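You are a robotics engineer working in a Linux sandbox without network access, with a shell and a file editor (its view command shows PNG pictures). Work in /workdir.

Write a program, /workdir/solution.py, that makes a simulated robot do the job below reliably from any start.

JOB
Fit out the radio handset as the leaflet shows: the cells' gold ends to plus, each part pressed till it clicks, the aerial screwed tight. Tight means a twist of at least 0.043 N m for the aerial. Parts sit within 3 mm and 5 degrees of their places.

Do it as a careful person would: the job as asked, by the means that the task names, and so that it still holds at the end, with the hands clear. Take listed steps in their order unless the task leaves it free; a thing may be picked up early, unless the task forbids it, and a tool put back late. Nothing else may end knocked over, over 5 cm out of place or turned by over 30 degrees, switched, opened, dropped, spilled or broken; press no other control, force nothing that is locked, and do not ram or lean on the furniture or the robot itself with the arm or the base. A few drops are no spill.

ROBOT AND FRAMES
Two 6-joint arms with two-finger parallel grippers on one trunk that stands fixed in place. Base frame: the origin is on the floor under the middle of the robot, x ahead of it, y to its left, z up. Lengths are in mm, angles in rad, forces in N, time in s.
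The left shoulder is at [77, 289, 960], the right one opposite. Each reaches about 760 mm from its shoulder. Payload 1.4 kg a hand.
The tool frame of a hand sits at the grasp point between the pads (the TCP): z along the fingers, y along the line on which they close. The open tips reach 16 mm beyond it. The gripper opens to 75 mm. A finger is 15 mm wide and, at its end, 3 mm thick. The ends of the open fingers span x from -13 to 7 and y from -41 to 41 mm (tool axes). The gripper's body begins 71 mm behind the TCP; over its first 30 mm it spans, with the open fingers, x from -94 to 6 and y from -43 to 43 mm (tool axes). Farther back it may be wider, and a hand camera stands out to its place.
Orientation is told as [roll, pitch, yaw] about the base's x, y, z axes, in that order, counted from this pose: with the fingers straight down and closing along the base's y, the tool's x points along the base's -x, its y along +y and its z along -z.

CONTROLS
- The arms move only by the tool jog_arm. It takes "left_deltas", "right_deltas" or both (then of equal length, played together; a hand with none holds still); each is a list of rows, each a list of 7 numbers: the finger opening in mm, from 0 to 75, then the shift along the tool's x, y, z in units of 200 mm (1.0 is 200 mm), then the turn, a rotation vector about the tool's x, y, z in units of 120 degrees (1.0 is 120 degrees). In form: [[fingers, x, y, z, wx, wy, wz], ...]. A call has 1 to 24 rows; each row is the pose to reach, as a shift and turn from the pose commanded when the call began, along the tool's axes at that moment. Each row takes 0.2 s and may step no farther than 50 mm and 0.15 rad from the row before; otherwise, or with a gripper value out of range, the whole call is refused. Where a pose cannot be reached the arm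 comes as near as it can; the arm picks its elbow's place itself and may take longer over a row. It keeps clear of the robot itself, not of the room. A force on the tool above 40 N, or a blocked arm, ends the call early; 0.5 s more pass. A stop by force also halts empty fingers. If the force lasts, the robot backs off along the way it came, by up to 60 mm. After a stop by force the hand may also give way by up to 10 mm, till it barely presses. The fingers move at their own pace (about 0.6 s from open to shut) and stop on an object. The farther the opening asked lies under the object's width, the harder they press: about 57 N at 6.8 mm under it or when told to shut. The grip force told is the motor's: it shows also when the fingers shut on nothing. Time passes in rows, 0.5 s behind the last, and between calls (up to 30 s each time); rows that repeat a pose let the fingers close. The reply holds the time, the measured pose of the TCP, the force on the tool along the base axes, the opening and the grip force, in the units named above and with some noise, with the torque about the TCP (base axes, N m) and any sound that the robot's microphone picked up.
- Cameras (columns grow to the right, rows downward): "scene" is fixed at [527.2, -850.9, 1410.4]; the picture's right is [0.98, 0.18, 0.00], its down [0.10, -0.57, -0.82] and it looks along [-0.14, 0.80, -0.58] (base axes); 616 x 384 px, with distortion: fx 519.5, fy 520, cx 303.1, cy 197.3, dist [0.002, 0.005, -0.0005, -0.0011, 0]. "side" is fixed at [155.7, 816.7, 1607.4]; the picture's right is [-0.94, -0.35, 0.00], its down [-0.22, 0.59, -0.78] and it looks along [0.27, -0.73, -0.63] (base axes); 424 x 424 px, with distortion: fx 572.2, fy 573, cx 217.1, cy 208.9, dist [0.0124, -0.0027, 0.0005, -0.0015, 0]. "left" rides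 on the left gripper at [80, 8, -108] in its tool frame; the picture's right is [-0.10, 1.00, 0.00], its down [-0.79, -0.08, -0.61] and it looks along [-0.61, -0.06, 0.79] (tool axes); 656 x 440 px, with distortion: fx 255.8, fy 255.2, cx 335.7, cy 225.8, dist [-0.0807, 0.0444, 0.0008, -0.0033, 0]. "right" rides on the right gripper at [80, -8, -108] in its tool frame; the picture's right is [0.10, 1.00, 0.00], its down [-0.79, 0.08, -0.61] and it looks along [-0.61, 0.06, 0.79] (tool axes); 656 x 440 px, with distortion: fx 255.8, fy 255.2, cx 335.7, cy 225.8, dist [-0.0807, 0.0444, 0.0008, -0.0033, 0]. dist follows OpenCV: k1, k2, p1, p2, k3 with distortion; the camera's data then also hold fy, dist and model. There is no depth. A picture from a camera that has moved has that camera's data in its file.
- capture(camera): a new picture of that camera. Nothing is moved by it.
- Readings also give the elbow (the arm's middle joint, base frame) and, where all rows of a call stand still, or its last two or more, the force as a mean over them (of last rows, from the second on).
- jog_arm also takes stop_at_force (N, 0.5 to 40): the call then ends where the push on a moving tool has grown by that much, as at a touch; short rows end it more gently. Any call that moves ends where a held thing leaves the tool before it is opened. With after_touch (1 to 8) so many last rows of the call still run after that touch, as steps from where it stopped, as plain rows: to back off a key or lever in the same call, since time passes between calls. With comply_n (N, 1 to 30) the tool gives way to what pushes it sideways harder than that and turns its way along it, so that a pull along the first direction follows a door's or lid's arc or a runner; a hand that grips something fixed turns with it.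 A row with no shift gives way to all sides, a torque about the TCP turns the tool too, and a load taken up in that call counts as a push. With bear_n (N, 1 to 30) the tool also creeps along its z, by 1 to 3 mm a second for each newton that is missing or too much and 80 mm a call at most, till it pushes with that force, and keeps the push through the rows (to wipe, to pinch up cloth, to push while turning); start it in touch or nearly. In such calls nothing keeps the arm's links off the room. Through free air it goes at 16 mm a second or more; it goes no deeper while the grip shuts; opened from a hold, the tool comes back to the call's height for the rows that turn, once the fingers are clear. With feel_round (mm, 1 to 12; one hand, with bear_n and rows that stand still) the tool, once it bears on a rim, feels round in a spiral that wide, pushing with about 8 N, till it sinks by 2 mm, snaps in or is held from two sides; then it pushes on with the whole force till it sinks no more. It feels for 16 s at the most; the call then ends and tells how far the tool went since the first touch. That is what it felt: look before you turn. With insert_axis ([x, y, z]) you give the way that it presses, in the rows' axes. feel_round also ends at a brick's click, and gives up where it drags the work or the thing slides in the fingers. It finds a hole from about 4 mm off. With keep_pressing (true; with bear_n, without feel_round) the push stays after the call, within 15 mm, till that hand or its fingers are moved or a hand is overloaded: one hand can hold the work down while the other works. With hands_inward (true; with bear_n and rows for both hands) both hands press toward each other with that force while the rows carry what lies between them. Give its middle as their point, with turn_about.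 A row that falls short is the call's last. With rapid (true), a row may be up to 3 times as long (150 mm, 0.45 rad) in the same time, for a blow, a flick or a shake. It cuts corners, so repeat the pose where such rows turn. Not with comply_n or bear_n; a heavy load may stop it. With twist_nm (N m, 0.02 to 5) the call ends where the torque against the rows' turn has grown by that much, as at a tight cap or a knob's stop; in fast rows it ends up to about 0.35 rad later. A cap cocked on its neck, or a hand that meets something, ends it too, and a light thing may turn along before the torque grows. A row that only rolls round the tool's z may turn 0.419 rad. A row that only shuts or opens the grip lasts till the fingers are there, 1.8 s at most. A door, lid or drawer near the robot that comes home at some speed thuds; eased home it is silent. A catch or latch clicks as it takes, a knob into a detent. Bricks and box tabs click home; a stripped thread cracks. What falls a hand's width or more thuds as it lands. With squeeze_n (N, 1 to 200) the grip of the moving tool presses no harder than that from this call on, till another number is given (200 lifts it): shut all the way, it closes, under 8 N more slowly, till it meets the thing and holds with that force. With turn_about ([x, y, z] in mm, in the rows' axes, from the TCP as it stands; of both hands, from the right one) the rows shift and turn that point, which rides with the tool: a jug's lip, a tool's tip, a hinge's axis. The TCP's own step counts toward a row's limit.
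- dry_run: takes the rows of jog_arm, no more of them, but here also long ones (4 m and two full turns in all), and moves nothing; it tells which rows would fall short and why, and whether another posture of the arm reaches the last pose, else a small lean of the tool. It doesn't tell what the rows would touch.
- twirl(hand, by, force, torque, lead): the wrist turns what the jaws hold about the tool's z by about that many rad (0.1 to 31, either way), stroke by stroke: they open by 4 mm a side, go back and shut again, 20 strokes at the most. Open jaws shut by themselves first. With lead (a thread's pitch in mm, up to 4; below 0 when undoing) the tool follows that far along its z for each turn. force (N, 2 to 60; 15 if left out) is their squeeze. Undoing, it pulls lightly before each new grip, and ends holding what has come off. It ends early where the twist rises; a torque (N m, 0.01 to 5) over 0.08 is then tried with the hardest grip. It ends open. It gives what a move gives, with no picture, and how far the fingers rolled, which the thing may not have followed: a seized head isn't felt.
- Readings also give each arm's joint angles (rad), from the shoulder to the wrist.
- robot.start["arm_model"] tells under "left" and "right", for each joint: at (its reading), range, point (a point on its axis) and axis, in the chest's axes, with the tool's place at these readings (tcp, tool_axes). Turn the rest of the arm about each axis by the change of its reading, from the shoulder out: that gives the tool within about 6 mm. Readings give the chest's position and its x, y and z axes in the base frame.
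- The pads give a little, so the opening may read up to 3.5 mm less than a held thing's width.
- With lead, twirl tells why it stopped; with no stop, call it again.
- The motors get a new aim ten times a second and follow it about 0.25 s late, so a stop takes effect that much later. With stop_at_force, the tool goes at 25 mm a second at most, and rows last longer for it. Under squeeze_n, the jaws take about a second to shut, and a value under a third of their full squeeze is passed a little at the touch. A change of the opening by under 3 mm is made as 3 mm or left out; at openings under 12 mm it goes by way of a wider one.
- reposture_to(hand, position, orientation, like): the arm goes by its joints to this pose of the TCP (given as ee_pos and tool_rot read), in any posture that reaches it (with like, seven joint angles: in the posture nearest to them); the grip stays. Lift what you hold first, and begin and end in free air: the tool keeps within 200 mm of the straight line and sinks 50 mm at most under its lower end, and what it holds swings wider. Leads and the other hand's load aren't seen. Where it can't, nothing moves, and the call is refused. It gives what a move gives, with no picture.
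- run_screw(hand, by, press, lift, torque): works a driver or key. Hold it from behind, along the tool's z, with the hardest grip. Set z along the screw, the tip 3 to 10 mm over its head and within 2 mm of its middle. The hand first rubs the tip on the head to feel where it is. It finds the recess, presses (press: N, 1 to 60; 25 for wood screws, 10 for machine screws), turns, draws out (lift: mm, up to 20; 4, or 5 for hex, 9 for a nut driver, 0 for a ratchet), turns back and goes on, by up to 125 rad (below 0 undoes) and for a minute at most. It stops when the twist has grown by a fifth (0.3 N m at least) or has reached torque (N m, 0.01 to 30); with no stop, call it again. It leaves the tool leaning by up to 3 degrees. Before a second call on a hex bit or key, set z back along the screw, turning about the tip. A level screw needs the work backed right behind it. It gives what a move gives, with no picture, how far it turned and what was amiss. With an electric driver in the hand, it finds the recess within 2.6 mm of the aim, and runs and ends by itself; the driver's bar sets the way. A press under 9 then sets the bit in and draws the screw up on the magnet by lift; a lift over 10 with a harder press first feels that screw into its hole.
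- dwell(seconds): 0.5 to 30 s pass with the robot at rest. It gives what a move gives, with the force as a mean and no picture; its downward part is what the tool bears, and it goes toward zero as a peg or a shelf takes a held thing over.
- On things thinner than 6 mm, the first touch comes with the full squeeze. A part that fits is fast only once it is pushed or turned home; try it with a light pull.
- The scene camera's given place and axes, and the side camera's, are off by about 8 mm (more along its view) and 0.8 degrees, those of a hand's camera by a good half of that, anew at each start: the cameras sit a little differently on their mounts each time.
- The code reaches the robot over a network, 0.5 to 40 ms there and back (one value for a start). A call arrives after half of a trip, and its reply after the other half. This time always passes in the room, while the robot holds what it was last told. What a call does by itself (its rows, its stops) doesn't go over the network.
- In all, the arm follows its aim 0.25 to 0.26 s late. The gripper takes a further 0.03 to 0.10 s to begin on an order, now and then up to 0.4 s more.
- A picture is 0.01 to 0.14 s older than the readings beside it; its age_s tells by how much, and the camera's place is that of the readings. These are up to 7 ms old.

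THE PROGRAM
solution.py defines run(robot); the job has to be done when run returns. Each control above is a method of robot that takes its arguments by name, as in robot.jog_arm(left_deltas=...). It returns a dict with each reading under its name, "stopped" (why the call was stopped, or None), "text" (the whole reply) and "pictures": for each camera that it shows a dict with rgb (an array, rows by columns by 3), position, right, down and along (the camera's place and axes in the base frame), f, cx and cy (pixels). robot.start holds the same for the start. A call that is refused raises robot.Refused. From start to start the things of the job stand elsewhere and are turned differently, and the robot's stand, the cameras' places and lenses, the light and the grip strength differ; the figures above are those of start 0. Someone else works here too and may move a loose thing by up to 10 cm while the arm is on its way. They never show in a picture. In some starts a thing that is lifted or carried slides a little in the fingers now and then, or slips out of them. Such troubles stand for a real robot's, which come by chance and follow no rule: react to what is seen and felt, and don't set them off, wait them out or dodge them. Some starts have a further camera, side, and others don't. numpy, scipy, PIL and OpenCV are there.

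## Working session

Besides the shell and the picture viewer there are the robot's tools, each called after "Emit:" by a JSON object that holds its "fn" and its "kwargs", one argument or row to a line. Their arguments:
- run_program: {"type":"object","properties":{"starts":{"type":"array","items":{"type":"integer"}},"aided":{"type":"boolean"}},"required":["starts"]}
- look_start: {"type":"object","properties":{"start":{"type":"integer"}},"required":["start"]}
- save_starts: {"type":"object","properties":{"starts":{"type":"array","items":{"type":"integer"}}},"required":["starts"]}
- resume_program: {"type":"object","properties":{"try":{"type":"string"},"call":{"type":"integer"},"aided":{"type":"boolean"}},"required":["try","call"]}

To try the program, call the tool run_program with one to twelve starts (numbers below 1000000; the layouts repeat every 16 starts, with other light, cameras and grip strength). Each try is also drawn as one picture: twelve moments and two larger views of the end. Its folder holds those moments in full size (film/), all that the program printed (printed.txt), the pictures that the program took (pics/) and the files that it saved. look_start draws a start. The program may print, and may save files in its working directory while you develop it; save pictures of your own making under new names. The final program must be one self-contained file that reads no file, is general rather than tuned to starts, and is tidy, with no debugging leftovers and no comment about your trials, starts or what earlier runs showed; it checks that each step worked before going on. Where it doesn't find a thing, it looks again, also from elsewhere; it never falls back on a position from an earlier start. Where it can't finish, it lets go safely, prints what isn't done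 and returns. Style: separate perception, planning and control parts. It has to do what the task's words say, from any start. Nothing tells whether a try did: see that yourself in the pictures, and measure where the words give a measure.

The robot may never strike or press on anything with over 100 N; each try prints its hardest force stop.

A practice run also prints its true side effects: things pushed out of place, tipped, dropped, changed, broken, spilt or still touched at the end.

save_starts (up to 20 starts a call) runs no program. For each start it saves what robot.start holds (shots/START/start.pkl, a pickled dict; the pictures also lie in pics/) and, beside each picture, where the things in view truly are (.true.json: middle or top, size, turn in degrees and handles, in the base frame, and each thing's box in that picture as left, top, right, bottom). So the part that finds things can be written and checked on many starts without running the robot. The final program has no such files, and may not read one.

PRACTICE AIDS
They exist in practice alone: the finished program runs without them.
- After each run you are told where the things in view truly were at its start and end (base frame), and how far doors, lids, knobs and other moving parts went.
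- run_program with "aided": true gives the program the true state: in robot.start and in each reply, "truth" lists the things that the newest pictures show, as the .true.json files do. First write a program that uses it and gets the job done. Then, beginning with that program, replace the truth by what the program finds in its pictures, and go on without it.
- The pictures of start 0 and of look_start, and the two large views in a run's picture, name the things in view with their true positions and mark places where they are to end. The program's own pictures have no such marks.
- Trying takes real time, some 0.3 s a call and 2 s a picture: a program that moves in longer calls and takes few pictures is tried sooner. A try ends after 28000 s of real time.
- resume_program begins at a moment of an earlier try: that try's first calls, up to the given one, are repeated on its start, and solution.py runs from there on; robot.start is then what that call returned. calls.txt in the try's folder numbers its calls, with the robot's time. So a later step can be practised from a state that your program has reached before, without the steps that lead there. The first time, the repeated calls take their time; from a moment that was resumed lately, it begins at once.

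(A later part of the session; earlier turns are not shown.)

```bash
cd /workdir && cat src/00_head.py src/10_geometry.py src/20_view.py src/21_handset.py
```

```text
"""Fits out the radio handset: two cells, cover, crystal, two stick knobs, aerial."""
import collections
import contextlib
import copy
import functools
import itertools
import operator

import cv2
import numpy as np
from scipy import linalg, ndimage, optimize
from scipy.spatial.transform import Rotation


# ======================================================================================
# Geometry and kinematics. Poses are 4 x 4 matrices in mm; most helpers take batches.
# ======================================================================================

X, Y, Z = np.eye(3)
FINGERS_DOWN = np.diag([-1.0, 1.0, -1.0])
SIDES = {"left": 1, "right": -1}
JOINT_LOW = np.array([-2.58, -1.535, 0.55, -1.535, 0.035, -2.059])
JOINT_HIGH = np.array([3.01, 2.059, 3.054, 1.535, 3.106, 2.059])
ARM_BASE = np.array([60.0, 300.0, 960.0])
SHOULDER, UPPER_ARM, FOREARM, WRIST, HAND = 20.0, 264.0, (245.0, 60.0), 74.0, (166.3, 44.0)


def unit(v):
    return v / np.maximum(np.linalg.norm(v, axis=-1, keepdims=True), 1e-12)


def pose(rotation=np.eye(3), position=(0.0, 0.0, 0.0)):
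    rotation, position = np.asarray(rotation, float), np.asarray(position, float)
    out = np.zeros(np.broadcast_shapes(rotation.shape[:-2], position.shape[:-1]) + (4, 4))
    out[..., :3, :3], out[..., :3, 3], out[..., 3, 3] = rotation, position, 1.0
    return out


def shift(x=0.0, y=0.0, z=0.0):
    return pose(position=np.stack(np.broadcast_arrays(x, y, z), -1))


def turn(axis, angle):
    """Pose that turns about an axis through the origin."""
    vector = np.asarray(axis, float) * np.asarray(angle, float)[..., None]
    matrix = Rotation.from_rotvec(vector.reshape(-1, 3)).as_matrix()
    return pose(matrix.reshape(vector.shape[:-1] + (3, 3)))


def about(point, angle):
    """Pose that turns about the upright through a point."""
    return pose(position=point) @ turn(Z, angle) @ pose(position=-point)


def twist(v):
    """Pose from three shifts and a rotation vector."""
    v = np.asarray(v, float)
    return pose(position=v[..., :3]) @ turn(v[..., 3:], 1.0)


def untwist(T):
    vector = Rotation.from_matrix(T[..., :3, :3].reshape(-1, 3, 3)).as_rotvec()
    return np.concatenate([T[..., :3, 3], vector.reshape(T.shape[:-2] + (3,))], -1)


def inverse(T):
    back = np.swapaxes(T[..., :3, :3], -1, -2)
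    return pose(back, -(back @ T[..., :3, 3:])[..., 0])


def apply(T, points):
    """Points (... x 3) under one pose, or points (n x 3) under a batch of poses."""
    offset = T[:3, 3] if T.ndim == 2 else T[..., None, :3, 3]
    return np.asarray(points, float) @ np.swapaxes(T[..., :3, :3], -1, -2) + offset


def blend(start, end, fractions):
    """Poses along the straight way from start to end."""
    fractions = np.asarray(fractions, float)
    turning = untwist(inverse(start) @ end)[3:]
    way = start @ turn(turning, fractions)
    way[..., :3, 3] = start[:3, 3] + fractions[..., None] * (end - start)[:3, 3]
    return way


def tilt_of(T):
    """Angle between a pose's z axis and the upright."""
    return np.arccos(np.clip(T[..., 2, 2], -1.0, 1.0))


def heading_of(T):
    return np.arctan2(T[..., 1, 0], T[..., 0, 0])


def link_poses(side, q):
    """Frames of the six joints and of the tool."""
    sign, q = SIDES[side], np.moveaxis(np.asarray(q, float), -1, 0)
    steps = (pose(position=ARM_BASE * (1, sign, 1)) @ turn(-sign * Z, q[0]),
             shift(x=SHOULDER) @ turn(Y, q[1]),
             shift(z=UPPER_ARM) @ turn(Y, q[2] - np.pi / 2),
             shift(FOREARM[0], 0.0, FOREARM[1]) @ turn(Y, q[3]),
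             shift(x=WRIST) @ turn(sign * Z, q[4] - np.pi / 2),
             turn(-sign * X, q[5]),
             shift(HAND[0], 0.0, -HAND[1]) @ turn(Y, np.pi / 2))
    return list(itertools.accumulate(steps, np.matmul))


def forward(side, q):
    return link_poses(side, q)[-1]


def jacobian(side, q):
    """Shift and turn of the tool (base axes) for each joint."""
    sign, frames = SIDES[side], link_poses(side, q)
    axes = np.stack([f[..., :3, :3] @ a for f, a in zip(frames, (-sign * Z, Y, Y, Y, sign * Z, -sign * X))], -2)
    levers = np.stack([frames[-1][..., :3, 3] - f[..., :3, 3] for f in frames[:6]], -2)
    return np.swapaxes(np.concatenate([np.cross(axes, levers), axes], -1), -1, -2)


def backward(side, T):
    """Elbow-up joint angles for tool poses; NaN where they are out of reach."""
    sign, x, z = SIDES[side], T[..., :3, 0], T[..., :3, 2]
    wrist = T[..., :3, 3] - HAND[1] * x - HAND[0] * z - ARM_BASE * (1, sign, 1)
    azimuth = np.arctan2(wrist[..., 1], wrist[..., 0])
    out = unit(wrist * (1, 1, 0))
    across = np.cross(Z, out)
    pitch = np.arctan2(-z[..., 2], (z * out).sum(-1))
    along = np.cos(pitch)[..., None] * out - np.sin(pitch)[..., None] * Z
    knuckle = wrist - WRIST * along
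    radius, height, forearm = (knuckle * out).sum(-1) - SHOULDER, knuckle[..., 2], np.hypot(*FOREARM)
    cosine = (radius ** 2 + height ** 2 - UPPER_ARM ** 2 - forearm ** 2) / (2 * UPPER_ARM * forearm)
    bend = np.arccos(np.where(np.abs(cosine) <= 1, cosine, np.nan))
    lean = np.arctan2(radius, height) - np.arctan2(forearm * np.sin(bend), UPPER_ARM + forearm * np.cos(bend))
    elbow = bend + np.arctan2(FOREARM[1], FOREARM[0])
    under = np.cross(across, along)
    roll = np.arctan2((np.cross(under, x) * z).sum(-1), (under * x).sum(-1))
    swing = np.arcsin(np.clip((z * across).sum(-1), -1, 1))
    return np.stack([-sign * azimuth, lean, elbow, pitch - lean - elbow + np.pi / 2,
                     np.pi / 2 + sign * swing, -sign * roll], -1)


def read_motors(side, T, q):
    """The joint angles that best agree with both the reading T of the tool's pose and their own, coarser reading q."""
    weights = np.repeat([1 / 0.1, 1 / 0.0005], 3)
    slopes, now = weights[:, None] * jacobian(side, q), forward(side, q)
    errors = weights * np.append((T - now)[:3, 3], untwist(T @ inverse(now))[3:])
    return q + np.linalg.solve(slopes.T @ slopes + spread([0.001] * 6), slopes.T @ errors)


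def joint_room(q):
    """Distance of the nearest joint from its limit; -1 where there is no posture."""
    return np.nan_to_num(np.minimum(q - JOINT_LOW, JOINT_HIGH - q).min(-1), nan=-1.0)


def robust_fit(residuals, start, steps, prior, rounds=4):
    """Gauss-Newton fit that discounts outliers.

    residuals maps a batch of parameter vectors to errors in standard deviations, prior is the
    information on the parameters' being zero. Returns the parameters, the information that the
    errors gave on them, and the last errors."""
    x, steps = np.array(start, float), np.asarray(steps, float)
    for _ in range(rounds):
        errors = residuals(x + np.vstack([np.zeros(len(x)), np.diag(steps)]))
        slopes = (errors[1:] - errors[0]) / steps[:, None]
        scale = max(2.0, 2.0 * np.median(np.abs(errors[0])))
        weighted = slopes / (1 + (errors[0] / scale) ** 2)
        information = weighted @ slopes.T
        x -= np.linalg.solve(information + prior, weighted @ errors[0] + prior @ x)
    return x, information, residuals(x[None])[0]


def spread(*sigmas):
    """Information matrix of independent parameters with these standard deviations."""
    return np.diag(1.0 / np.square(np.hstack(sigmas)))


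# ======================================================================================
# Perception: pictures
# ======================================================================================

# hue and its tolerance in degrees, range of saturation, range of brightness
COLOURS = {
    "red": (0, 13, 0.38, 1.0, 0.15, 9.0),
    "blue": (221, 16, 0.30, 1.0, 0.15, 9.0),
    "orange": (22, 6.5, 0.45, 1.0, 0.35, 9.0),
    "wood": (31, 6, 0.28, 0.60, 0.45, 9.0),
    "gold": (46, 10, 0.38, 1.0, 0.30, 9.0),
    "green": (138, 42, 0.11, 1.0, 0.12, 0.75),
    "black": (0, 180, 0.0, 0.25, 0.0, 0.47),
    "dark": (0, 180, 0.0, 1.0, 0.0, 0.50),
    "pale": (0, 180, 0.0, 0.16, 0.55, 9.0),
}


def white_of(picture):
    """The colour that bright, pale surfaces have in a picture."""
    sample = cv2.blur(np.asarray(picture["rgb"], np.float32), (5, 5))[::4, ::4].reshape(-1, 3)
    level = sample.mean(-1)
    pale = (np.ptp(sample, axis=-1) < 0.35 * level) & (sample.max(-1) < 250)
    if pale.sum() > 100:
        sample, level = sample[pale], level[pale]
    return np.maximum(np.median(sample[level >= 0.6 * np.percentile(level, 97)], 0), 1.0)


class View:
    """A picture, its white and its lens, and the pose of the camera that took it."""

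    def __init__(self, picture, white=None):
        self.focal = np.array([picture["f"], picture.get("fy", picture["f"])])
        self.centre = np.array([picture["cx"], picture["cy"]])
        self.dist = np.array(picture.get("dist", np.zeros(5)), float)
        axes = np.array([picture["right"], picture["down"], picture["along"]], float).T
        self.pose = pose(Rotation.from_matrix(axes).as_matrix(), picture["position"])
        self.white = np.float32(white_of(picture) if white is None else white)
        self._paint(picture["rgb"])

    def _paint(self, rgb):
        self.rgb = np.ascontiguousarray(rgb, np.uint8)
        self.hidden, self.lookalikes, self._tints = np.zeros(self.rgb.shape[:2], np.uint8), {}, {}

    def repainted(self, rgb):
        """Another picture through the same lens, in the camera's own frame."""
        other = self.placed(np.eye(4))
        other._paint(rgb)
        return other

    def placed(self, T):
        """The same view in a frame in which its camera has pose T."""
        other = copy.copy(self)
        other.pose = T
        return other

    def pixels(self, points):
        """Pixels of points given in the camera's frame."""
        k1, k2, p1, p2, k3 = self.dist
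        x, y = np.moveaxis(np.clip(points[..., :2] / np.maximum(points[..., 2:], 1e-3), -3, 3), -1, 0)
        r2 = x * x + y * y
        gain = 1 + r2 * (k1 + r2 * (k2 + r2 * k3))
        return self.centre + self.focal * np.stack([x * gain + 2 * p1 * x * y + p2 * (r2 + 2 * x * x),
                                                    y * gain + 2 * p2 * x * y + p1 * (r2 + 2 * y * y)], -1)

    def project(self, points):
        return self.pixels(apply(inverse(self.pose), points))

    def rays(self, pixels):
        """Directions, in the camera's frame, in which these pixels look."""
        pixels = np.asarray(pixels, float)
        lens = np.array([[self.focal[0], 0, self.centre[0]], [0, self.focal[1], self.centre[1]], [0, 0, 1]])
        flat = cv2.undistortPointsIter(pixels.reshape(-1, 1, 2), lens, self.dist, None, None, (3, 30, 1e-8))
        return np.concatenate([flat.reshape(pixels.shape), np.ones(pixels.shape[:-1] + (1,))], -1)

    def on_level(self, pixels, height):
        """Points at this height that the pixels show."""
        rays = self.rays(pixels) @ self.pose[:3, :3].T
        return self.pose[:3, 3] + rays * (height - self.pose[2, 3]) / np.minimum(rays[..., 2:], -1e-3)

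    def inside(self, pixels, margin=2):
        size = np.array(self.hidden.shape[::-1])
        return ((pixels >= margin) & (pixels <= size - 1 - margin)).all(-1)

    @staticmethod
    def sample(image, pixels):
        """Values of an image at a two-dimensional array of pixels."""
        return cv2.remap(image, pixels.astype(np.float32), None, cv2.INTER_LINEAR, borderMode=cv2.BORDER_REPLICATE)

    def colours(self, pixels):
        """White-balanced colours at a two-dimensional array of pixels."""
        return self.sample(self.rgb, pixels) / self.white

    def _tint(self, colour):
        """The mask of a colour and the likeness to it. To spare memory, only those of two colours are kept."""
        if colour not in self._tints:
            hue, width, dull, vivid, dark, bright = COLOURS[colour]
            h, s, v = cv2.split(cv2.cvtColor(cv2.GaussianBlur(self.rgb / self.white, (0, 0), 0.8), cv2.COLOR_RGB2HSV))
            off = np.minimum(np.abs(h - hue), 360 - np.abs(h - hue))
            match = (off <= width) & (s >= dull) & (s <= vivid) & (v >= dark) & (v <= bright)
            like = (ramp(off, 1.8 * width, width) * ramp(s, 0.35 * dull - 0.01, 1.1 * dull)
                    * ramp(s, 1.6 * vivid, vivid) * ramp(np.sqrt(v / bright), 1.27, 0.63))
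            if len(self._tints) == 2:
                del self._tints[next(iter(self._tints))]
            self._tints[colour] = np.uint8(255) * match, np.uint8(255 * like)
        return self._tints[colour]

    def mask(self, colour):
        """255 where the picture has this colour, else 0."""
        return self._tint(colour)[0]

    def likeness(self, colour, pixels):
        """How near each of these pixels comes to a colour, from 0 to 1, in shade as in light."""
        return self.sample(self._tint(colour)[1], pixels) / 255

    def covered_by(self, solids):
        """255 where these convex solids show, or nearly."""
        cover = np.zeros_like(self.hidden)
        for points in solids:
            if apply(inverse(self.pose), points)[:, 2].min() > 10:
                cv2.fillConvexPoly(cover, cv2.convexHull(np.int32(np.round(self.project(points)))), 255)
        return cv2.dilate(cover, np.ones((5, 5), np.uint8))

    def hide(self, solids, lookalikes=()):
        """A copy of the view that is blind where these solids are, and blind to a colour where its lookalikes are."""
        other = copy.copy(self)
        other.hidden = self.hidden | self.covered_by(solids)
        other.lookalikes = {colour: self.covered_by(alike) for colour, alike in lookalikes}
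        return other

    def blind_to(self, colour):
        return self.hidden | self.lookalikes[colour] if colour in self.lookalikes else self.hidden


def ramp(values, none, full):
    return np.clip((values - none) / (full - none), 0, 1)


def peak_offset(before, top, after):
    """Where a parabola through three neighbouring values has its top."""
    return np.clip(0.5 * (before - after) / np.minimum(before - 2 * top + after, -1e-9), -1, 1)


# ======================================================================================
# Perception: the handset. Its frame lies on the table under its middle, with x toward the
# blue stick and y toward the aerial.
# ======================================================================================

FACE = 30.0
RINGS = {"red": np.array([-60.0, -8.0, FACE]), "blue": np.array([60.0, -8.0, FACE])}
RING_PLACES = np.array(list(RINGS.values()))
RING_RADIUS = 18.92
RING_TINT = {"red": np.float32([1.0, -0.5, -0.5]), "blue": np.float32([-0.8, -0.2, 1.0])}
# text, middle, width and height of the lettering on the face
WORDS = (("CRYSTAL", -40.16, 28.29, 30.3, 4.9), ("AERIAL", -0.28, 25.28, 26.9, 5.1),
         ("TWIN", 32.98, 40.17, 20.8, 5.9), ("STICK", 58.73, 40.21, 24.4, 5.9),
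         ("DRIVE", -60.28, -35.75, 22.6, 5.4), ("TURN", 59.55, -35.80, 20.8, 5.5))
# where a letter's ink begins and ends, and where the next letter begins, in hundredths of the type's size
LETTERS = dict(A=(2, 70, 72), C=(4, 70, 72), D=(7, 68, 72), E=(7, 63, 67), I=(7, 21, 28), K=(7, 71, 72),
               L=(7, 58, 61), N=(7, 65, 72), R=(7, 70, 72), S=(3, 63, 67), T=(1, 60, 61), U=(6, 66, 72),
               V=(1, 66, 67), W=(0, 94, 94), Y=(2, 65, 67))
KERNING = dict(RY=4, TA=7)
PRINT_STEP = 0.4


def face_grid(x, y, columns, rows):
    """Points of the face in a patch of so many steps to each side of (x, y)."""
    u, v = np.meshgrid(np.arange(-columns, columns + 1), np.arange(rows, -rows - 1, -1))
    return np.stack([x + PRINT_STEP * u, y + PRINT_STEP * v, np.full(u.shape, FACE)], -1)


@functools.cache
def lettering(text, width, height):
    """The ink of a word of this size, with a small border round it."""
    sheet, at = np.zeros((150, 100 * len(text) + 80), np.uint8), 40
    for index, letter in enumerate(text):
        glyph = cv2.putText(np.zeros((140, 160), np.uint8), letter, (20, 115), cv2.FONT_HERSHEY_SIMPLEX, 4, 255, 16)
        (left, top, wide, high), (begin, end, advance) = cv2.boundingRect(glyph), LETTERS[letter]
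        sheet[40:110, at + begin:at + end] |= cv2.resize(glyph[top:top + high, left:left + wide], (end - begin, 70))
        at += advance - KERNING.get(text[index:index + 2], 0)
    left, top, wide, high = cv2.boundingRect(sheet)
    grid = face_grid(0, 0, int((width / 2 + 1.5) / PRINT_STEP), int((height / 2 + 1.2) / PRINT_STEP))
    return View.sample(cv2.GaussianBlur(np.float32(sheet / 255), (0, 0), 2.5),
                       grid[..., :2] * (wide / width, -high / height) + (left + wide / 2 - 0.5, top + high / 2 - 0.5))


def match_ink(grey, seen, pattern):
    """For each place of a pattern in a patch: how well it matches the thin dark marks where the patch is seen,
    and the share of its ink that is seen."""
    def total(image, weights):
        return cv2.matchTemplate(image, weights, cv2.TM_CCORR)

    ground = cv2.morphologyEx(grey, cv2.MORPH_CLOSE, np.ones((9, 9), np.uint8))
    ink, ones = seen * (ground - grey), np.ones_like(pattern)
    area, marks, shown = total(seen, ones) + 1, total(ink, ones), total(seen, pattern)
    power = (total(ink ** 2, ones) - marks ** 2 / area) * (total(seen, pattern ** 2) - shown ** 2 / area)
    return (total(ink, pattern) - marks * shown / area) / np.sqrt(np.abs(power) + 1e-3), shown / pattern.sum()


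def find_words(view, to_camera, reach):
    """Places on the face and pixels of the words that show, at least in part, within reach mm of where they should."""
    places, pixels, margin = [], [], int(reach / PRINT_STEP) + 2
    for text, x, y, width, height in WORDS:
        pattern = lettering(text, width, height)
        face = face_grid(x, y, pattern.shape[1] // 2 + margin, pattern.shape[0] // 2 + margin)
        grid = view.pixels(apply(to_camera, face))
        zoom = [np.linalg.norm(np.diff(grid, axis=a), axis=-1).mean() for a in (1, 0)]
        seen = np.float32(view.inside(grid, 1) & (view.sample(view.hidden, grid) == 0))
        if min(zoom) < 0.16 or not seen[margin:-margin, margin:-margin].any():
            continue
        pattern = cv2.GaussianBlur(pattern, (0, 0), 0.8 / zoom[0], sigmaY=0.8 / zoom[1])
        pattern = cv2.morphologyEx(pattern, cv2.MORPH_TOPHAT, np.ones((9, 9), np.uint8))
        score, share = match_ink(view.colours(grid).mean(-1), seen, pattern)
        _, best, _, (column, row) = cv2.minMaxLoc(score * (share * width > 12))
        if best > max(0.6, 0.76 - 0.5 * min(zoom)) and 0 < column < 2 * margin and 0 < row < 2 * margin:
            du = column + peak_offset(*score[row, column - 1:column + 2]) - margin
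            dv = row + peak_offset(*score[row - 1:row + 2, column]) - margin
            places.append(face[margin:-margin, margin:-margin][seen[margin:-margin, margin:-margin] > 0].mean(0))
            pixels.append(view.pixels(apply(to_camera, places[-1] + (du * PRINT_STEP, -dv * PRINT_STEP, 0))))
    return np.reshape(places, (-1, 3)), np.reshape(pixels, (-1, 2))


def find_ring_edges(view, to_camera, reach):
    """Places, pixels and outward directions in the picture of points on the coloured rings' rims."""
    angles = np.linspace(0, 2 * np.pi, 32, endpoint=False)
    spokes = np.stack([np.cos(angles), np.sin(angles), 0 * angles], -1)
    radii = RING_RADIUS + np.arange(-reach - 2.4, reach + 2.5, 0.2)
    rows, found = np.arange(len(angles)), []
    for colour, middle in RINGS.items():
        grid = view.pixels(apply(to_camera, middle + spokes[:, None] * radii[:, None]))
        rgb = ndimage.gaussian_filter1d(view.colours(grid), 2.5, axis=1)
        tint, grey = rgb @ RING_TINT[colour], rgb.min(-1)
        fall = -np.gradient(tint, axis=1)
        at = 12 + fall[:, 12:-12].argmax(1)
        inner, outer = tint[rows, at - 10], tint[rows, at + 10]
        good = ((inner - outer > 0.12) & (outer < 0.5 * inner) & (grey[rows, at + 10] > 1.2 * grey[rows, at - 10])
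                & (at > 12) & (at < len(radii) - 13) & view.inside(grid).all(1)
                & (view.sample(view.hidden, grid)[rows, at] == 0))
        radius = radii[at] + 0.2 * peak_offset(*(fall[rows, at + k] for k in (-1, 0, 1)))
        places = middle + RING_RADIUS * spokes
        along = view.pixels(apply(to_camera, places + np.cross(Z, spokes))) - view.pixels(apply(to_camera, places))
        found.append(np.hstack([places, view.pixels(apply(to_camera, middle + radius[:, None] * spokes)),
                                unit(along[:, ::-1] * (1, -1))])[good])
    return np.split(np.vstack(found), (3, 5), axis=1)


def track_handset(view, camera, doubt, least=12):
    """Refines a camera's pose in the handset's frame, which may be off by doubt mm.

    Returns the pose and the information on its twist, or None if too little of the face shows:
    a point of a ring counts one toward the least that is needed, a word six."""
    prior, x = spread([2 * doubt] * 3, [doubt / 100] * 3), np.zeros(6)
    for reach in (doubt, max(doubt / 2, 2.5), 2.0, 1.5):
        to_camera = inverse(camera @ twist(x))
        words, word_pixels = find_words(view, to_camera, reach)
        rim, rim_pixels, outward = find_ring_edges(view, to_camera, reach)
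        if 6 * len(words) + len(rim) < 0.75 * least:
            return None

        def residuals(xs):
            shown = view.pixels(apply(inverse(camera @ twist(xs)), np.vstack([words, rim])))
            return np.hstack([(shown[:, :len(words)] - word_pixels).reshape(len(xs), -1) / 0.25,
                              ((shown[:, len(words):] - rim_pixels) * outward).sum(-1) / 0.5])

        x, information, errors = robust_fit(residuals, x, [0.01] * 3 + [1e-4] * 3, prior)
    words_met = (np.abs(errors[:2 * len(words)]).reshape(-1, 2).max(1) < 3).sum()
    rim_met = (np.abs(errors[2 * len(words):]) < 2).sum()
    if words_met < 1 or 6 * words_met + rim_met < max(least, 0.6 * (6 * len(words) + len(rim))):
        return None
    return camera @ twist(x), information


def ring_blobs(view, colour):
    """Middle pixels and long radii of the blobs of a colour that surround something dark."""
    mask = view.mask(colour)
    blobs = []
    for contour in cv2.findContours(mask, cv2.RETR_EXTERNAL, cv2.CHAIN_APPROX_NONE)[0]:
        hull = cv2.convexHull(contour)
        if len(hull) >= 6 and cv2.contourArea(hull) > 80:
            filled = cv2.fillConvexPoly(np.zeros_like(mask), hull, 1) > 0
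            if 0.2 < mask[filled].mean() / 255 < 0.85:
                middle, axes, _ = cv2.fitEllipse(hull)
                blobs.append((middle, max(axes) / 2))
    return blobs


def find_handset(view):
    """Searches the whole picture; returns what track_handset does, for a handset that lies flat."""
    for (red, red_size), (blue, blue_size) in itertools.product(ring_blobs(view, "red"), ring_blobs(view, "blue")):
        rays = view.rays([red, blue]) @ view.pose[:3, :3].T
        if unit(rays)[:, 2].max() > -0.25:
            continue
        rays /= -rays[:, 2:]
        span = rays[1] - rays[0]
        rays *= np.linalg.norm(RINGS["blue"] - RINGS["red"]) / max(np.linalg.norm(span), 1e-6)
        radii = np.array([red_size, blue_size]) * (rays @ view.pose[:3, 2]) / view.focal[0]
        if (np.abs(np.log(radii / RING_RADIUS)) > 0.45).any():
            continue
        handset = (pose(position=view.pose[:3, 3] + rays[0]) @ turn(Z, np.arctan2(span[1], span[0]))
                   @ pose(position=-RINGS["red"]))
        found = track_handset(view, inverse(handset) @ view.pose, 7.0, 26)
        if found and tilt_of(view.pose @ inverse(found[0])) < 0.2:
            return found
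    return None
```

```bash
cd /workdir && cat src/23_outline.py src/24_hand.py src/25_calibration.py src/27_room.py src/30_survey.py
```

```text
# ======================================================================================
# Perception: outlines of the parts
# ======================================================================================

def lathe(*rings):
    """Points of a round solid about z, from the heights and radii of its rings."""
    angles = np.linspace(0, 2 * np.pi, 28, endpoint=False)
    return np.vstack([np.stack([r * np.cos(angles), r * np.sin(angles), np.full(len(angles), z)], -1)
                      for z, r in rings])


def block(*spans):
    """Corners of a box from its span along each axis."""
    return np.array(list(itertools.product(*spans)), float)


def outline(view, T, pieces):
    """Points on the visible edges of convex pieces at pose T; a piece without a colour only hides others.

    Yields for each stretch its colour, the points in the part's frame, their pixels, and the directions in
    the picture in which the colour ends."""
    shown = [view.project(apply(T, points)) for _, points in pieces]
    corners = [cv2.convexHull(p.astype(np.float32), returnPoints=False)[:, 0] for p in shown]
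    distances = [np.linalg.norm(apply(T, points.mean(0)) - view.pose[:3, 3]) for _, points in pieces]
    for index, (colour, points) in enumerate(pieces):
        if colour is None:
            continue
        ring = np.append(corners[index], corners[index][0])
        sides = np.diff(shown[index][ring], axis=0)
        run = np.append(0, np.cumsum(np.linalg.norm(sides, axis=1)))
        count = int(np.clip(run[-1] / 2, 12, 80))
        at = (np.arange(count) + 0.5) * run[-1] / count
        places = np.stack([np.interp(at, run, points[ring, k]) for k in range(3)], -1)
        outward = unit(sides[np.clip(np.searchsorted(run, at) - 1, 0, len(sides) - 1)][:, ::-1] * (1, -1))
        pixels = view.project(apply(T, places))
        stretches = [[colour, 1, np.ones(count, bool)]]
        for other, (other_colour, _) in enumerate(pieces):
            if other != index:
                hull = shown[other][corners[other]].astype(np.float32)
                depth = np.array([cv2.pointPolygonTest(hull, p, True) for p in (pixels + 1.5 * outward).tolist()])
                stretches[0][2] &= depth < -1
                if other_colour not in (None, colour) and distances[other] > distances[index]:
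                    stretches.append([other_colour, -1, depth > 2.5])
        for shade, sign, keep in stretches:
            keep = keep & view.inside(pixels, 4) & (view.sample(view.blind_to(shade), pixels[None])[0] == 0)
            if keep.any():
                yield shade, places[keep], pixels[keep], sign * outward[keep]


def edge_offsets(view, colour, pixels, outward, reach):
    """How far out from each pixel a patch of this colour ends; NaN where it does not nearby."""
    steps = np.arange(-reach - 2.5, reach + 2.6, 0.5)
    like = view.likeness(colour, pixels[:, None] + outward[:, None] * steps[:, None])
    fall = (like[:, :-8] + like[:, 2:-6] - like[:, 6:-2] - like[:, 8:]) / 2
    ends = (fall[:, 1:-1] > 0.2) & (fall[:, 1:-1] >= np.maximum(fall[:, :-2], fall[:, 2:]))
    middles = steps[5:-5]
    offsets, found = middles[(ends * fall[:, 1:-1] / (1 + (middles / reach) ** 2)).argmax(1)], ends.any(1)
    window = np.linspace(-2.5, 2.5, 11)
    for _ in range(3):
        rgb = view.colours(pixels[:, None] + outward[:, None] * (offsets[:, None] + window)[..., None])
        beyond = rgb[:, -2:].mean(1, keepdims=True)
        contrast = rgb[:, :2].mean(1, keepdims=True) - beyond
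        strength = np.maximum((contrast ** 2).sum(-1), 1e-6)
        share = np.clip(((rgb - beyond) * contrast).sum(-1) / strength, 0, 1)
        offsets = offsets + 5.5 * (share.mean(1) - 0.5)
    return np.where(found & (strength[:, 0] > 0.03), offsets, np.nan)


def fit_outline(views, pieces, guess, prior, reach, slack=0.01):
    """Moves a part from a guessed pose till its outline meets the edges in the views.

    prior is the information on a twist in the axes of the views' frame, about the part's origin;
    reach is how many mm the guess may be off, slack by how many the views may disagree. Returns
    the pose, the share of the outline that met an edge less the share that lies within a larger
    patch, and the information gained."""
    anchor = pose(position=guess[:3, 3])
    zooms = [view.focal[0] / np.linalg.norm(view.pose[:3, 3] - guess[:3, 3]) for view in views]
    # each view has a shift of its own, and a swelling of its outlines
    prior = linalg.block_diag(prior, spread(*[(slack * zoom, slack * zoom, 0.4) for zoom in zooms]))

    def moved(xs):
        return anchor @ twist(xs[..., :6]) @ inverse(anchor) @ guess

    x = np.zeros(len(prior))
    for millimetres in (reach, reach / 2, 1.5, 1.0):
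        edges, sought, spilt = [], 0, 0
        for index, (view, zoom) in enumerate(zip(views, zooms)):
            own = slice(6 + 3 * index, 8 + 3 * index)
            for colour, places, pixels, outward in outline(view, moved(x), pieces):
                pixels = pixels + x[own]
                offsets = edge_offsets(view, colour, pixels, outward, np.ceil(max(2.0, millimetres * zoom)))
                good = ~np.isnan(offsets)
                edges.append((view, own, places[good], (pixels + offsets[:, None] * outward)[good], outward[good]))
                sought += len(good)
                spilt += (view.sample(view.mask(colour), (pixels + 3 * outward)[None])[0][~good] > 127).sum()
        if sum(len(edge[2]) for edge in edges) < 8:
            return guess, 0.0, np.zeros((6, 6))

        def residuals(xs):
            poses = moved(xs)
            return np.hstack([((view.project(apply(poses, places)) + xs[:, None, own] - pixels) * outward).sum(-1)
                              + xs[:, None, own.stop] for view, own, places, pixels, outward in edges]) / 0.6

        steps = [0.01] * 3 + [1e-4] * 3 + [0.01] * (len(x) - 6)
        x, information, errors = robust_fit(residuals, x, steps, prior, rounds=3)
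    match = ((np.abs(errors) < 2.1).sum() - spilt) / sought
    return moved(x), match, information[:6, :6]


# ======================================================================================
# Perception: the hand's own shape, in the tool's frame
# ======================================================================================

TIP = 15.3
TIP_MIDDLE = np.array([0.6, 0.0, TIP])
# sections of a finger: z, x of its back and of its front, thickness
FINGER = np.array([[TIP, -4.9, 6.1, 2.9], [0.0, -18.5, 6.5, 5.0], [-13.0, -29.0, 7.0, 7.4], [-20.0, -35.0, 7.0, 9.8],
                   [-38.0, -55.0, 7.0, 17.0], [-55.0, -88.0, 7.0, 24.0], [-71.0, -90.0, 7.0, 24.5]])
PALM = block((-94, 8), (-47, 47), (-101, -60))


def hand_mask(view, mount, opening, margin=2):
    """255 where the hand fills the picture of its own camera."""
    mask = np.zeros_like(view.hidden)
    sections = [block((back, front), (opening / 2, opening / 2 + thick), (z,)) for z, back, front, thick in FINGER]
    solids = [np.vstack(pair) * (1, sign, 1) for pair in itertools.pairwise(sections) for sign in (1, -1)]
    for solid in solids + [PALM]:
        corners = view.pixels(apply(inverse(mount), solid))
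        cv2.fillConvexPoly(mask, cv2.convexHull(np.int32(np.round(corners))), 255)
    mask[int(corners[:, 1].min()) + 60:] = 255
    return cv2.dilate(mask, np.ones((2 * margin + 1,) * 2, np.uint8))


# ======================================================================================
# Perception: where the hands truly are
# ======================================================================================

BACKLASH = np.array([3.4, 1.0, 0.3, 0.8, 1.8, 1.1]) / 1000
# how far a level upper arm, forearm and hand bend the shoulder, the elbow and the wrist, and the hand its swivel
SAG, SWIVEL_SAG = np.array([[0, 4.5, 0, 0, 0, 0], [0, 6.0, 0.3, 0, 0, 0], [0, 0.6, 1.3, 11.5, 0, 0]]) / 1000, 0.0065
STRETCH = 0.31
# the end of the finger on the tool's +y side, with y counted from its pad
FINGER_END = np.array([[6.1, 0.1, 15.3], [6.1, 2.9, 15.3], [-4.9, 0.1, 15.3], [-18.5, 0.1, 0.0],
                       [7.0, 0.1, -13.0], [7.0, 7.2, -13.0]])


class ArmModel:
    """Turns an arm's motor angles into the true poses of its tool and camera."""

    # how large the errors of the joints' zeros, of the camera's mount and of the arm's base tend to be
    DOUBTS = ([0.006, 0.012, 0.012, 0.05, 0.05, 0.06] + [4, 4, 4, 0.007, 0.007, 0.007]
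              + [2.5, 2, 2, 0.012, 0.012, 1e-5])

    def __init__(self, side, told_mount, errors=np.zeros(18)):
        self.side, self.told_mount, self.errors, self.zeros = side, told_mount, errors, errors[..., :6]
        self.mount = told_mount @ twist(errors[..., 6:12])
        # with the fingers straight down, the tool's place reads about right whatever the wrist's errors
        down, foot = np.array([0, 0, 1, 1, 1, 0]) * np.pi / 2, pose(position=ARM_BASE * (1, SIDES[side], 1))
        self.offset = (forward(side, down) - forward(side, down + self.zeros * (0, 0, 0, 1, 1, 1)))[..., :3, 3]
        self.base = pose(position=self.offset) @ foot @ twist(errors[..., 12:]) @ inverse(foot)

    @staticmethod
    def bending(q, drive):
        """How far the links lie from their motors, which last drove them in these directions."""
        pitches = np.cumsum(q[..., 1:4], -1) - (0, np.arctan2(FOREARM[1], FOREARM[0]), 0)
        bank = np.cos(pitches[..., 2:]) * np.cos(q[..., 4:5])
        return np.sin(pitches) @ SAG - SWIVEL_SAG * bank * np.eye(6)[4] - BACKLASH * drive

    def shortened(self, q, share):
        """The posture drawn in by a share of the offset that the arm cannot make good near its full stretch."""
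        length, straight = UPPER_ARM + np.hypot(*FOREARM), np.arctan2(FOREARM[1], FOREARM[0])
        span = length * np.cos((q[..., 2] - straight) / 2)
        beyond = self.offset[..., 0] * np.cos(q[..., 0]) - SIDES[self.side] * self.offset[..., 1] * np.sin(q[..., 0])
        span = span - share * np.maximum(beyond - STRETCH * (length + 7 - span), 0)
        bend = straight + 2 * np.arccos(np.minimum(span / length, 1)) - q[..., 2]
        return q + bend[..., None] * (0, -0.49, 1, -0.51, 0, 0)

    def joints(self, motors, drive):
        return self.shortened(motors, 1.0) + self.zeros + self.bending(motors, drive)

    def motors(self, joints, drive=0.0):
        return self.shortened(joints - self.zeros - self.bending(joints, drive), -1 / (1 - STRETCH))

    def tool(self, joints):
        return self.base @ forward(self.side, joints)

    def camera(self, motors, drive):
        return self.tool(self.joints(motors, drive)) @ self.mount

    def solve(self, tool):
        return backward(self.side, inverse(self.base) @ tool)

    def room(self, joints):
        return joint_room(self.motors(joints))


# a posture, and the camera's pose toward the handset with the information on it
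Sighting = collections.namedtuple("Sighting", "side motors drive camera information")


def weigher(information, sigmas):
    """Matrix that scales an error to standard deviations, given further independent noise."""
    gains, axes = np.linalg.eigh(information * np.outer(sigmas, sigmas))
    return np.sqrt(np.abs(gains) / (1 + np.abs(gains)))[:, None] * axes.T / sigmas


def measure_mount(views, mount, opening):
    """The tool's pose in its camera's frame by the finger ends in the views, and the information on it."""
    view = views[0].repainted(np.sort([view.rgb for view in views], axis=0)[round(0.7 * (len(views) - 1))])
    finger = FINGER_END + (0, opening / 2, 0)
    tool, met, information = fit_outline([view], [("black", finger), ("black", finger * (1, -1, 1))],
                                         inverse(mount), spread([5] * 3, [0.01] * 3), 8)
    return (tool, information) if met > 0.3 else None


def sight_handset(shots):
    return [Sighting(side, motors, drive, *found) for side, motors, drive, view in shots
            if (found := find_handset(view))]


def mean_handset(models, sightings, table=None):
    """The pose of the handset, flat on the table, on which the sightings agree."""
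    poses = np.array([models[s.side].camera(s.motors, s.drive) @ inverse(s.camera) for s in sightings])
    x, y, z = np.median(poses[:, :3, 3], 0)
    return shift(x, y, table or z) @ turn(Z, np.angle(np.exp(1j * heading_of(poses)).sum()))


def calibrate(models, sightings, fingers):
    """Fits the arms' errors to their views of the handset and of their own fingers.

    Returns the new models, the handset's pose and the typical misfit in standard deviations."""
    rough = mean_handset(models, sightings)
    sightings = [s._replace(information=weigher(s.information, [0.3] * 3 + [0.001] * 3)) for s in sightings]

    def unpack(xs):
        handset = rough @ pose(position=xs[..., :3]) @ turn(Z, xs[..., 3])
        return handset, {side: ArmModel(side, models[side].told_mount, xs[..., 4 + 18 * k:22 + 18 * k])
                         for k, side in enumerate(SIDES)}

    def residuals(xs):
        (handset, fitted), out = unpack(xs[:, None]), []
        for side, model in fitted.items():
            if seen := [np.array(column) for column in zip(*(s[1:] for s in sightings if s.side == side))]:
                misfit = untwist(inverse(handset @ seen[2]) @ model.camera(*seen[:2]))
                out.append(seen[3] @ misfit[..., None])
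            if fingers.get(side):
                tool, information = fingers[side]
                misfit = untwist(pose(position=-tool[:3, 3]) @ inverse(pose(tool[:3, :3]) @ model.mount))
                out.append(misfit @ weigher(information, [0.15] * 3 + [0.003] * 3).T)
        return np.hstack([errors.reshape(len(xs), -1) for errors in out])

    sigmas = np.array([50, 50, 50, 0.2] + 2 * ArmModel.DOUBTS)
    x, _, errors = robust_fit(residuals, 0 * sigmas, 1e-4 * sigmas, spread(sigmas), rounds=12)
    handset, fitted = unpack(x)
    return fitted, handset, np.percentile(np.abs(errors), 80)


def place_handset(view, camera, information, rough, table, doubt):
    """The pose of the handset in the frame of a view, from the camera's pose toward it and from
    its lying flat on the table within doubt mm of a rough pose."""
    weights = weigher(information, [0.02] * 3 + [1e-4] * 3)
    rough = shift(*rough[:2, 3], table) @ turn(Z, heading_of(rough))

    def residuals(xs):
        return untwist(inverse(rough @ twist(xs) @ camera) @ view.pose) @ weights.T

    prior = spread([doubt, doubt, 0.8, 0.006, 0.006, doubt / 120])
    first = untwist(inverse(rough) @ view.pose @ inverse(camera))
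    return rough @ twist(robust_fit(residuals, first, [0.01] * 3 + [1e-4] * 3, prior, rounds=5)[0])


# ======================================================================================
# Perception: what else stands on the table
# ======================================================================================

Box = collections.namedtuple("Box", "pose half")


def spanned(T, *spans):
    """The box with these spans along the axes of a pose."""
    spans = np.array(spans, float)
    return Box(T @ pose(position=spans.mean(1)), np.ptp(spans, axis=1) / 2)


def textured_points(views):
    """Places of the marks that two views have in common."""
    sift, matcher, marked, points = cv2.SIFT_create(700), cv2.BFMatcher(), [], [np.zeros((0, 3))]
    for view in views:
        rows = slice(np.flatnonzero(view.hidden.min(1) == 0).max(initial=0) + 20)
        grey = np.uint8(np.clip(200 * (view.rgb[rows] / view.white).mean(-1), 0, 255))
        marks, looks = sift.detectAndCompute(grey, ~view.hidden[rows])
        if len(marks) > 2:
            marked.append((view.pose[:3, 3], unit(view.rays([m.pt for m in marks]) @ view.pose[:3, :3].T), looks))
    for (eye, rays, looks), (other_eye, other_rays, other_looks) in itertools.combinations(marked, 2):
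        pairs = np.array([(a.queryIdx, a.trainIdx) for a, b in matcher.knnMatch(looks, other_looks, k=2)
                          if a.distance < 0.75 * b.distance], int).reshape(-1, 2)
        u, v, base = rays[pairs[:, 0]], other_rays[pairs[:, 1]], other_eye - eye
        cosine = (u * v).sum(1)
        sine2 = np.maximum(1 - cosine ** 2, 1e-9)
        near, far = (u @ base - cosine * (v @ base)) / sine2, (cosine * (u @ base) - v @ base) / sine2
        first, second = eye + near[:, None] * u, other_eye + far[:, None] * v
        good = (sine2 > 0.03) & (np.minimum(near, far) > 80) & (near < 800) & (np.linalg.norm(first - second, axis=1) < 5)
        points.append((first + second)[good] / 2)
    return np.vstack(points)


def find_leaflet(views, table, rng):
    """A box round the print on the leaflet that leans back behind the parts, or None if none shows."""
    points = textured_points(views)
    points = points[(points[:, 2] > table + 12) & (points[:, 2] < table + 320)]
    points = points[np.unique(np.round(points / 6), axis=0, return_index=True)[1]]
    if len(points) < 30:
        return None
    corners = points[rng.integers(len(points), size=(3, 3000))]
    normals = unit(np.cross(corners[1] - corners[0], corners[2] - corners[0]))
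    levels = (normals * corners[0]).sum(1)
    support = np.array([(np.abs(points @ normal - level) < 4).sum() for normal, level in zip(normals, levels)])
    support *= np.linalg.norm(normals[:, :2], axis=1) > 0.7
    if support.max() < max(30, 0.1 * len(points)):
        return None
    near = np.abs(points @ normals[support.argmax()] - levels[support.argmax()]) < 4
    for _ in range(3):
        middle = points[near].mean(0)
        normal = np.linalg.svd(points[near] - middle, full_matrices=False)[2][2]
        near = np.abs((points - middle) @ normal) < 5
    normal = normal * np.sign(normal[2])
    along = unit(np.cross(Z, normal))
    up = np.cross(normal, along)
    left, right = np.percentile((points[near] - middle) @ along, (1, 99))
    foot = pose(np.column_stack([along, up, normal]), middle + up * (table - middle[2]) / up[2])
    return spanned(foot, (left, right), (0, 320), (-80, 3))


def paleness(views, height, step):
    """A grid over the table at some height, and the share of the views that show its points pale."""
    xs, ys = np.arange(100, 850, step), np.arange(-800, 600, step)
    grid = np.stack([*np.meshgrid(xs, ys, indexing="ij"), np.full((len(xs), len(ys)), height)], -1)
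    pale = np.array([showing(view, "pale", grid) for view in views])
    return grid, np.where(np.isfinite(pale).sum(0) > 2, mean_seen(pale, 0), np.nan)


def within(points, boxes, margin):
    return np.any([(np.abs(apply(inverse(box.pose), points)) <= box.half + margin).all(-1) for box in boxes], 0)


def find_clutter(views, table, known):
    """Boxes round the low things that are not among the known boxes."""
    grid, pale = paleness(views, table + 10, 5.0)
    labels, count = ndimage.label(ndimage.binary_opening((pale < 0.17) & ~within(grid, known, 14), np.ones((3, 3))))
    boxes = []
    for label in range(1, count + 1):
        middle, size, angle = cv2.minAreaRect(np.float32(grid[labels == label][:, :2]))
        if max(size) < 170:
            boxes.append(Box(shift(*middle, table + 18) @ turn(Z, np.radians(angle)), np.append(size, 28) / 2 + 4))
    return boxes


def find_ground(views, table, feet):
    """Points of the table top that lie well away from its edges. Since a pale wall may look like more table,
    only points between the feet of things that stand on it count."""
    grid, pale = paleness(views, table, 10.0)
    hull = cv2.convexHull(np.float32(feet[:, :2]))
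    inside = np.reshape([cv2.pointPolygonTest(hull, p, True) for p in grid[..., :2].reshape(-1, 2).tolist()], pale.shape)
    top = ndimage.binary_fill_holes((pale > 0.6) | (inside > 0))
    return grid[(ndimage.distance_transform_edt(top, sampling=10.0) > 45) & (inside > 15)]


# ======================================================================================
# Planning: where to look from
# ======================================================================================

LEVERS = np.array([450.0, 450.0, 380.0, 260.0, 240.0, 220.0])  # mm that the hand sweeps for each rad


def hand_pose(position, heading=0.0, lean=0.0, bank=0.0):
    """Tool pose with the camera behind a heading and the fingers leaning toward it from straight down."""
    return pose(position=position) @ turn(Z, heading) @ turn(Y, -lean) @ turn(X, bank) @ pose(FINGERS_DOWN)


def park_pose(side):
    return hand_pose((320.0, 310.0 * SIDES[side], 1085.0), lean=0.55)


def survey_poses(side):
    """High poses that together show the table in front of an arm."""
    sign = SIDES[side]
    return [hand_pose((x, sign * y, z), sign * heading, lean) for x, y, z, heading, lean in (
        (400, 190, 1010, 0.0, 0.6), (385, 170, 975, 0.0, 0.25), (310, 150, 965, 0.0, 0.0),
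        (310, 20, 965, -0.2, 0.1), (385, 30, 975, -0.2, 0.3), (405, 60, 990, -0.2, 0.55))]


def survey_postures(model, stray, rng):
    """Joint angles for the survey poses, moved at random by up to stray mm."""
    poses = np.array(survey_poses(model.side))
    moved = pose(position=rng.uniform((-stray, -stray, -0.2 * stray), (0.3 * stray, stray, 0), (len(poses), 3))) @ poses
    moved = model.solve(moved @ turn(Z, rng.uniform(-0.01, 0.01, len(poses)) * stray))
    return np.where(model.room(moved)[:, None] > 0.05, moved, model.solve(poses))


def calibration_postures(model, handset, count, rng):
    """Postures as unlike each other as may be that show the whole handset from a safe height."""
    tries = 6000
    places = handset[:3, 3] + rng.uniform((-170, -150, 175), (15, 150, 240), (tries, 3))
    poses = hand_pose(places, rng.uniform(-np.pi, np.pi, tries), rng.uniform(-0.5, 0.7, tries),
                      rng.uniform(-0.45, 0.45, tries))
    q, cameras = model.solve(poses), poses @ model.mount
    seen = apply(inverse(cameras) @ handset, block((-75, 75), (-40, 45), (FACE,)))
    slopes = seen[..., :2] / seen[..., 2:]
    good = ((model.room(q) > 0.15) & (np.abs(slopes[..., 0]).max(1) < 1.0) & (slopes[..., 1].min(1) > -0.8)
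            & (slopes[..., 1].max(1) < -0.08) & (cameras[:, 2, 3] > handset[2, 3] + 210)
            & (cameras[:, 0, 3] < handset[0, 3] + 40) & (SIDES[model.side] * places[:, 1] > -130))
    distance = np.linalg.norm(cameras[:, :3, 3] - handset[:3, 3], axis=1)
    q = q[good][np.argsort(distance[good])[:150]]
    if len(q) == 0:
        return q
    marks, chosen = np.column_stack([q[:, 0], q[:, 1:4].sum(1), q[:, 4], q[:, 5] / 2]), [0]
    while len(chosen) < min(count, len(q)):
        chosen.append(np.linalg.norm(marks[:, None] - marks[chosen], axis=-1).min(1).argmax())
    return q[chosen][np.argsort(q[chosen, 5])]
```

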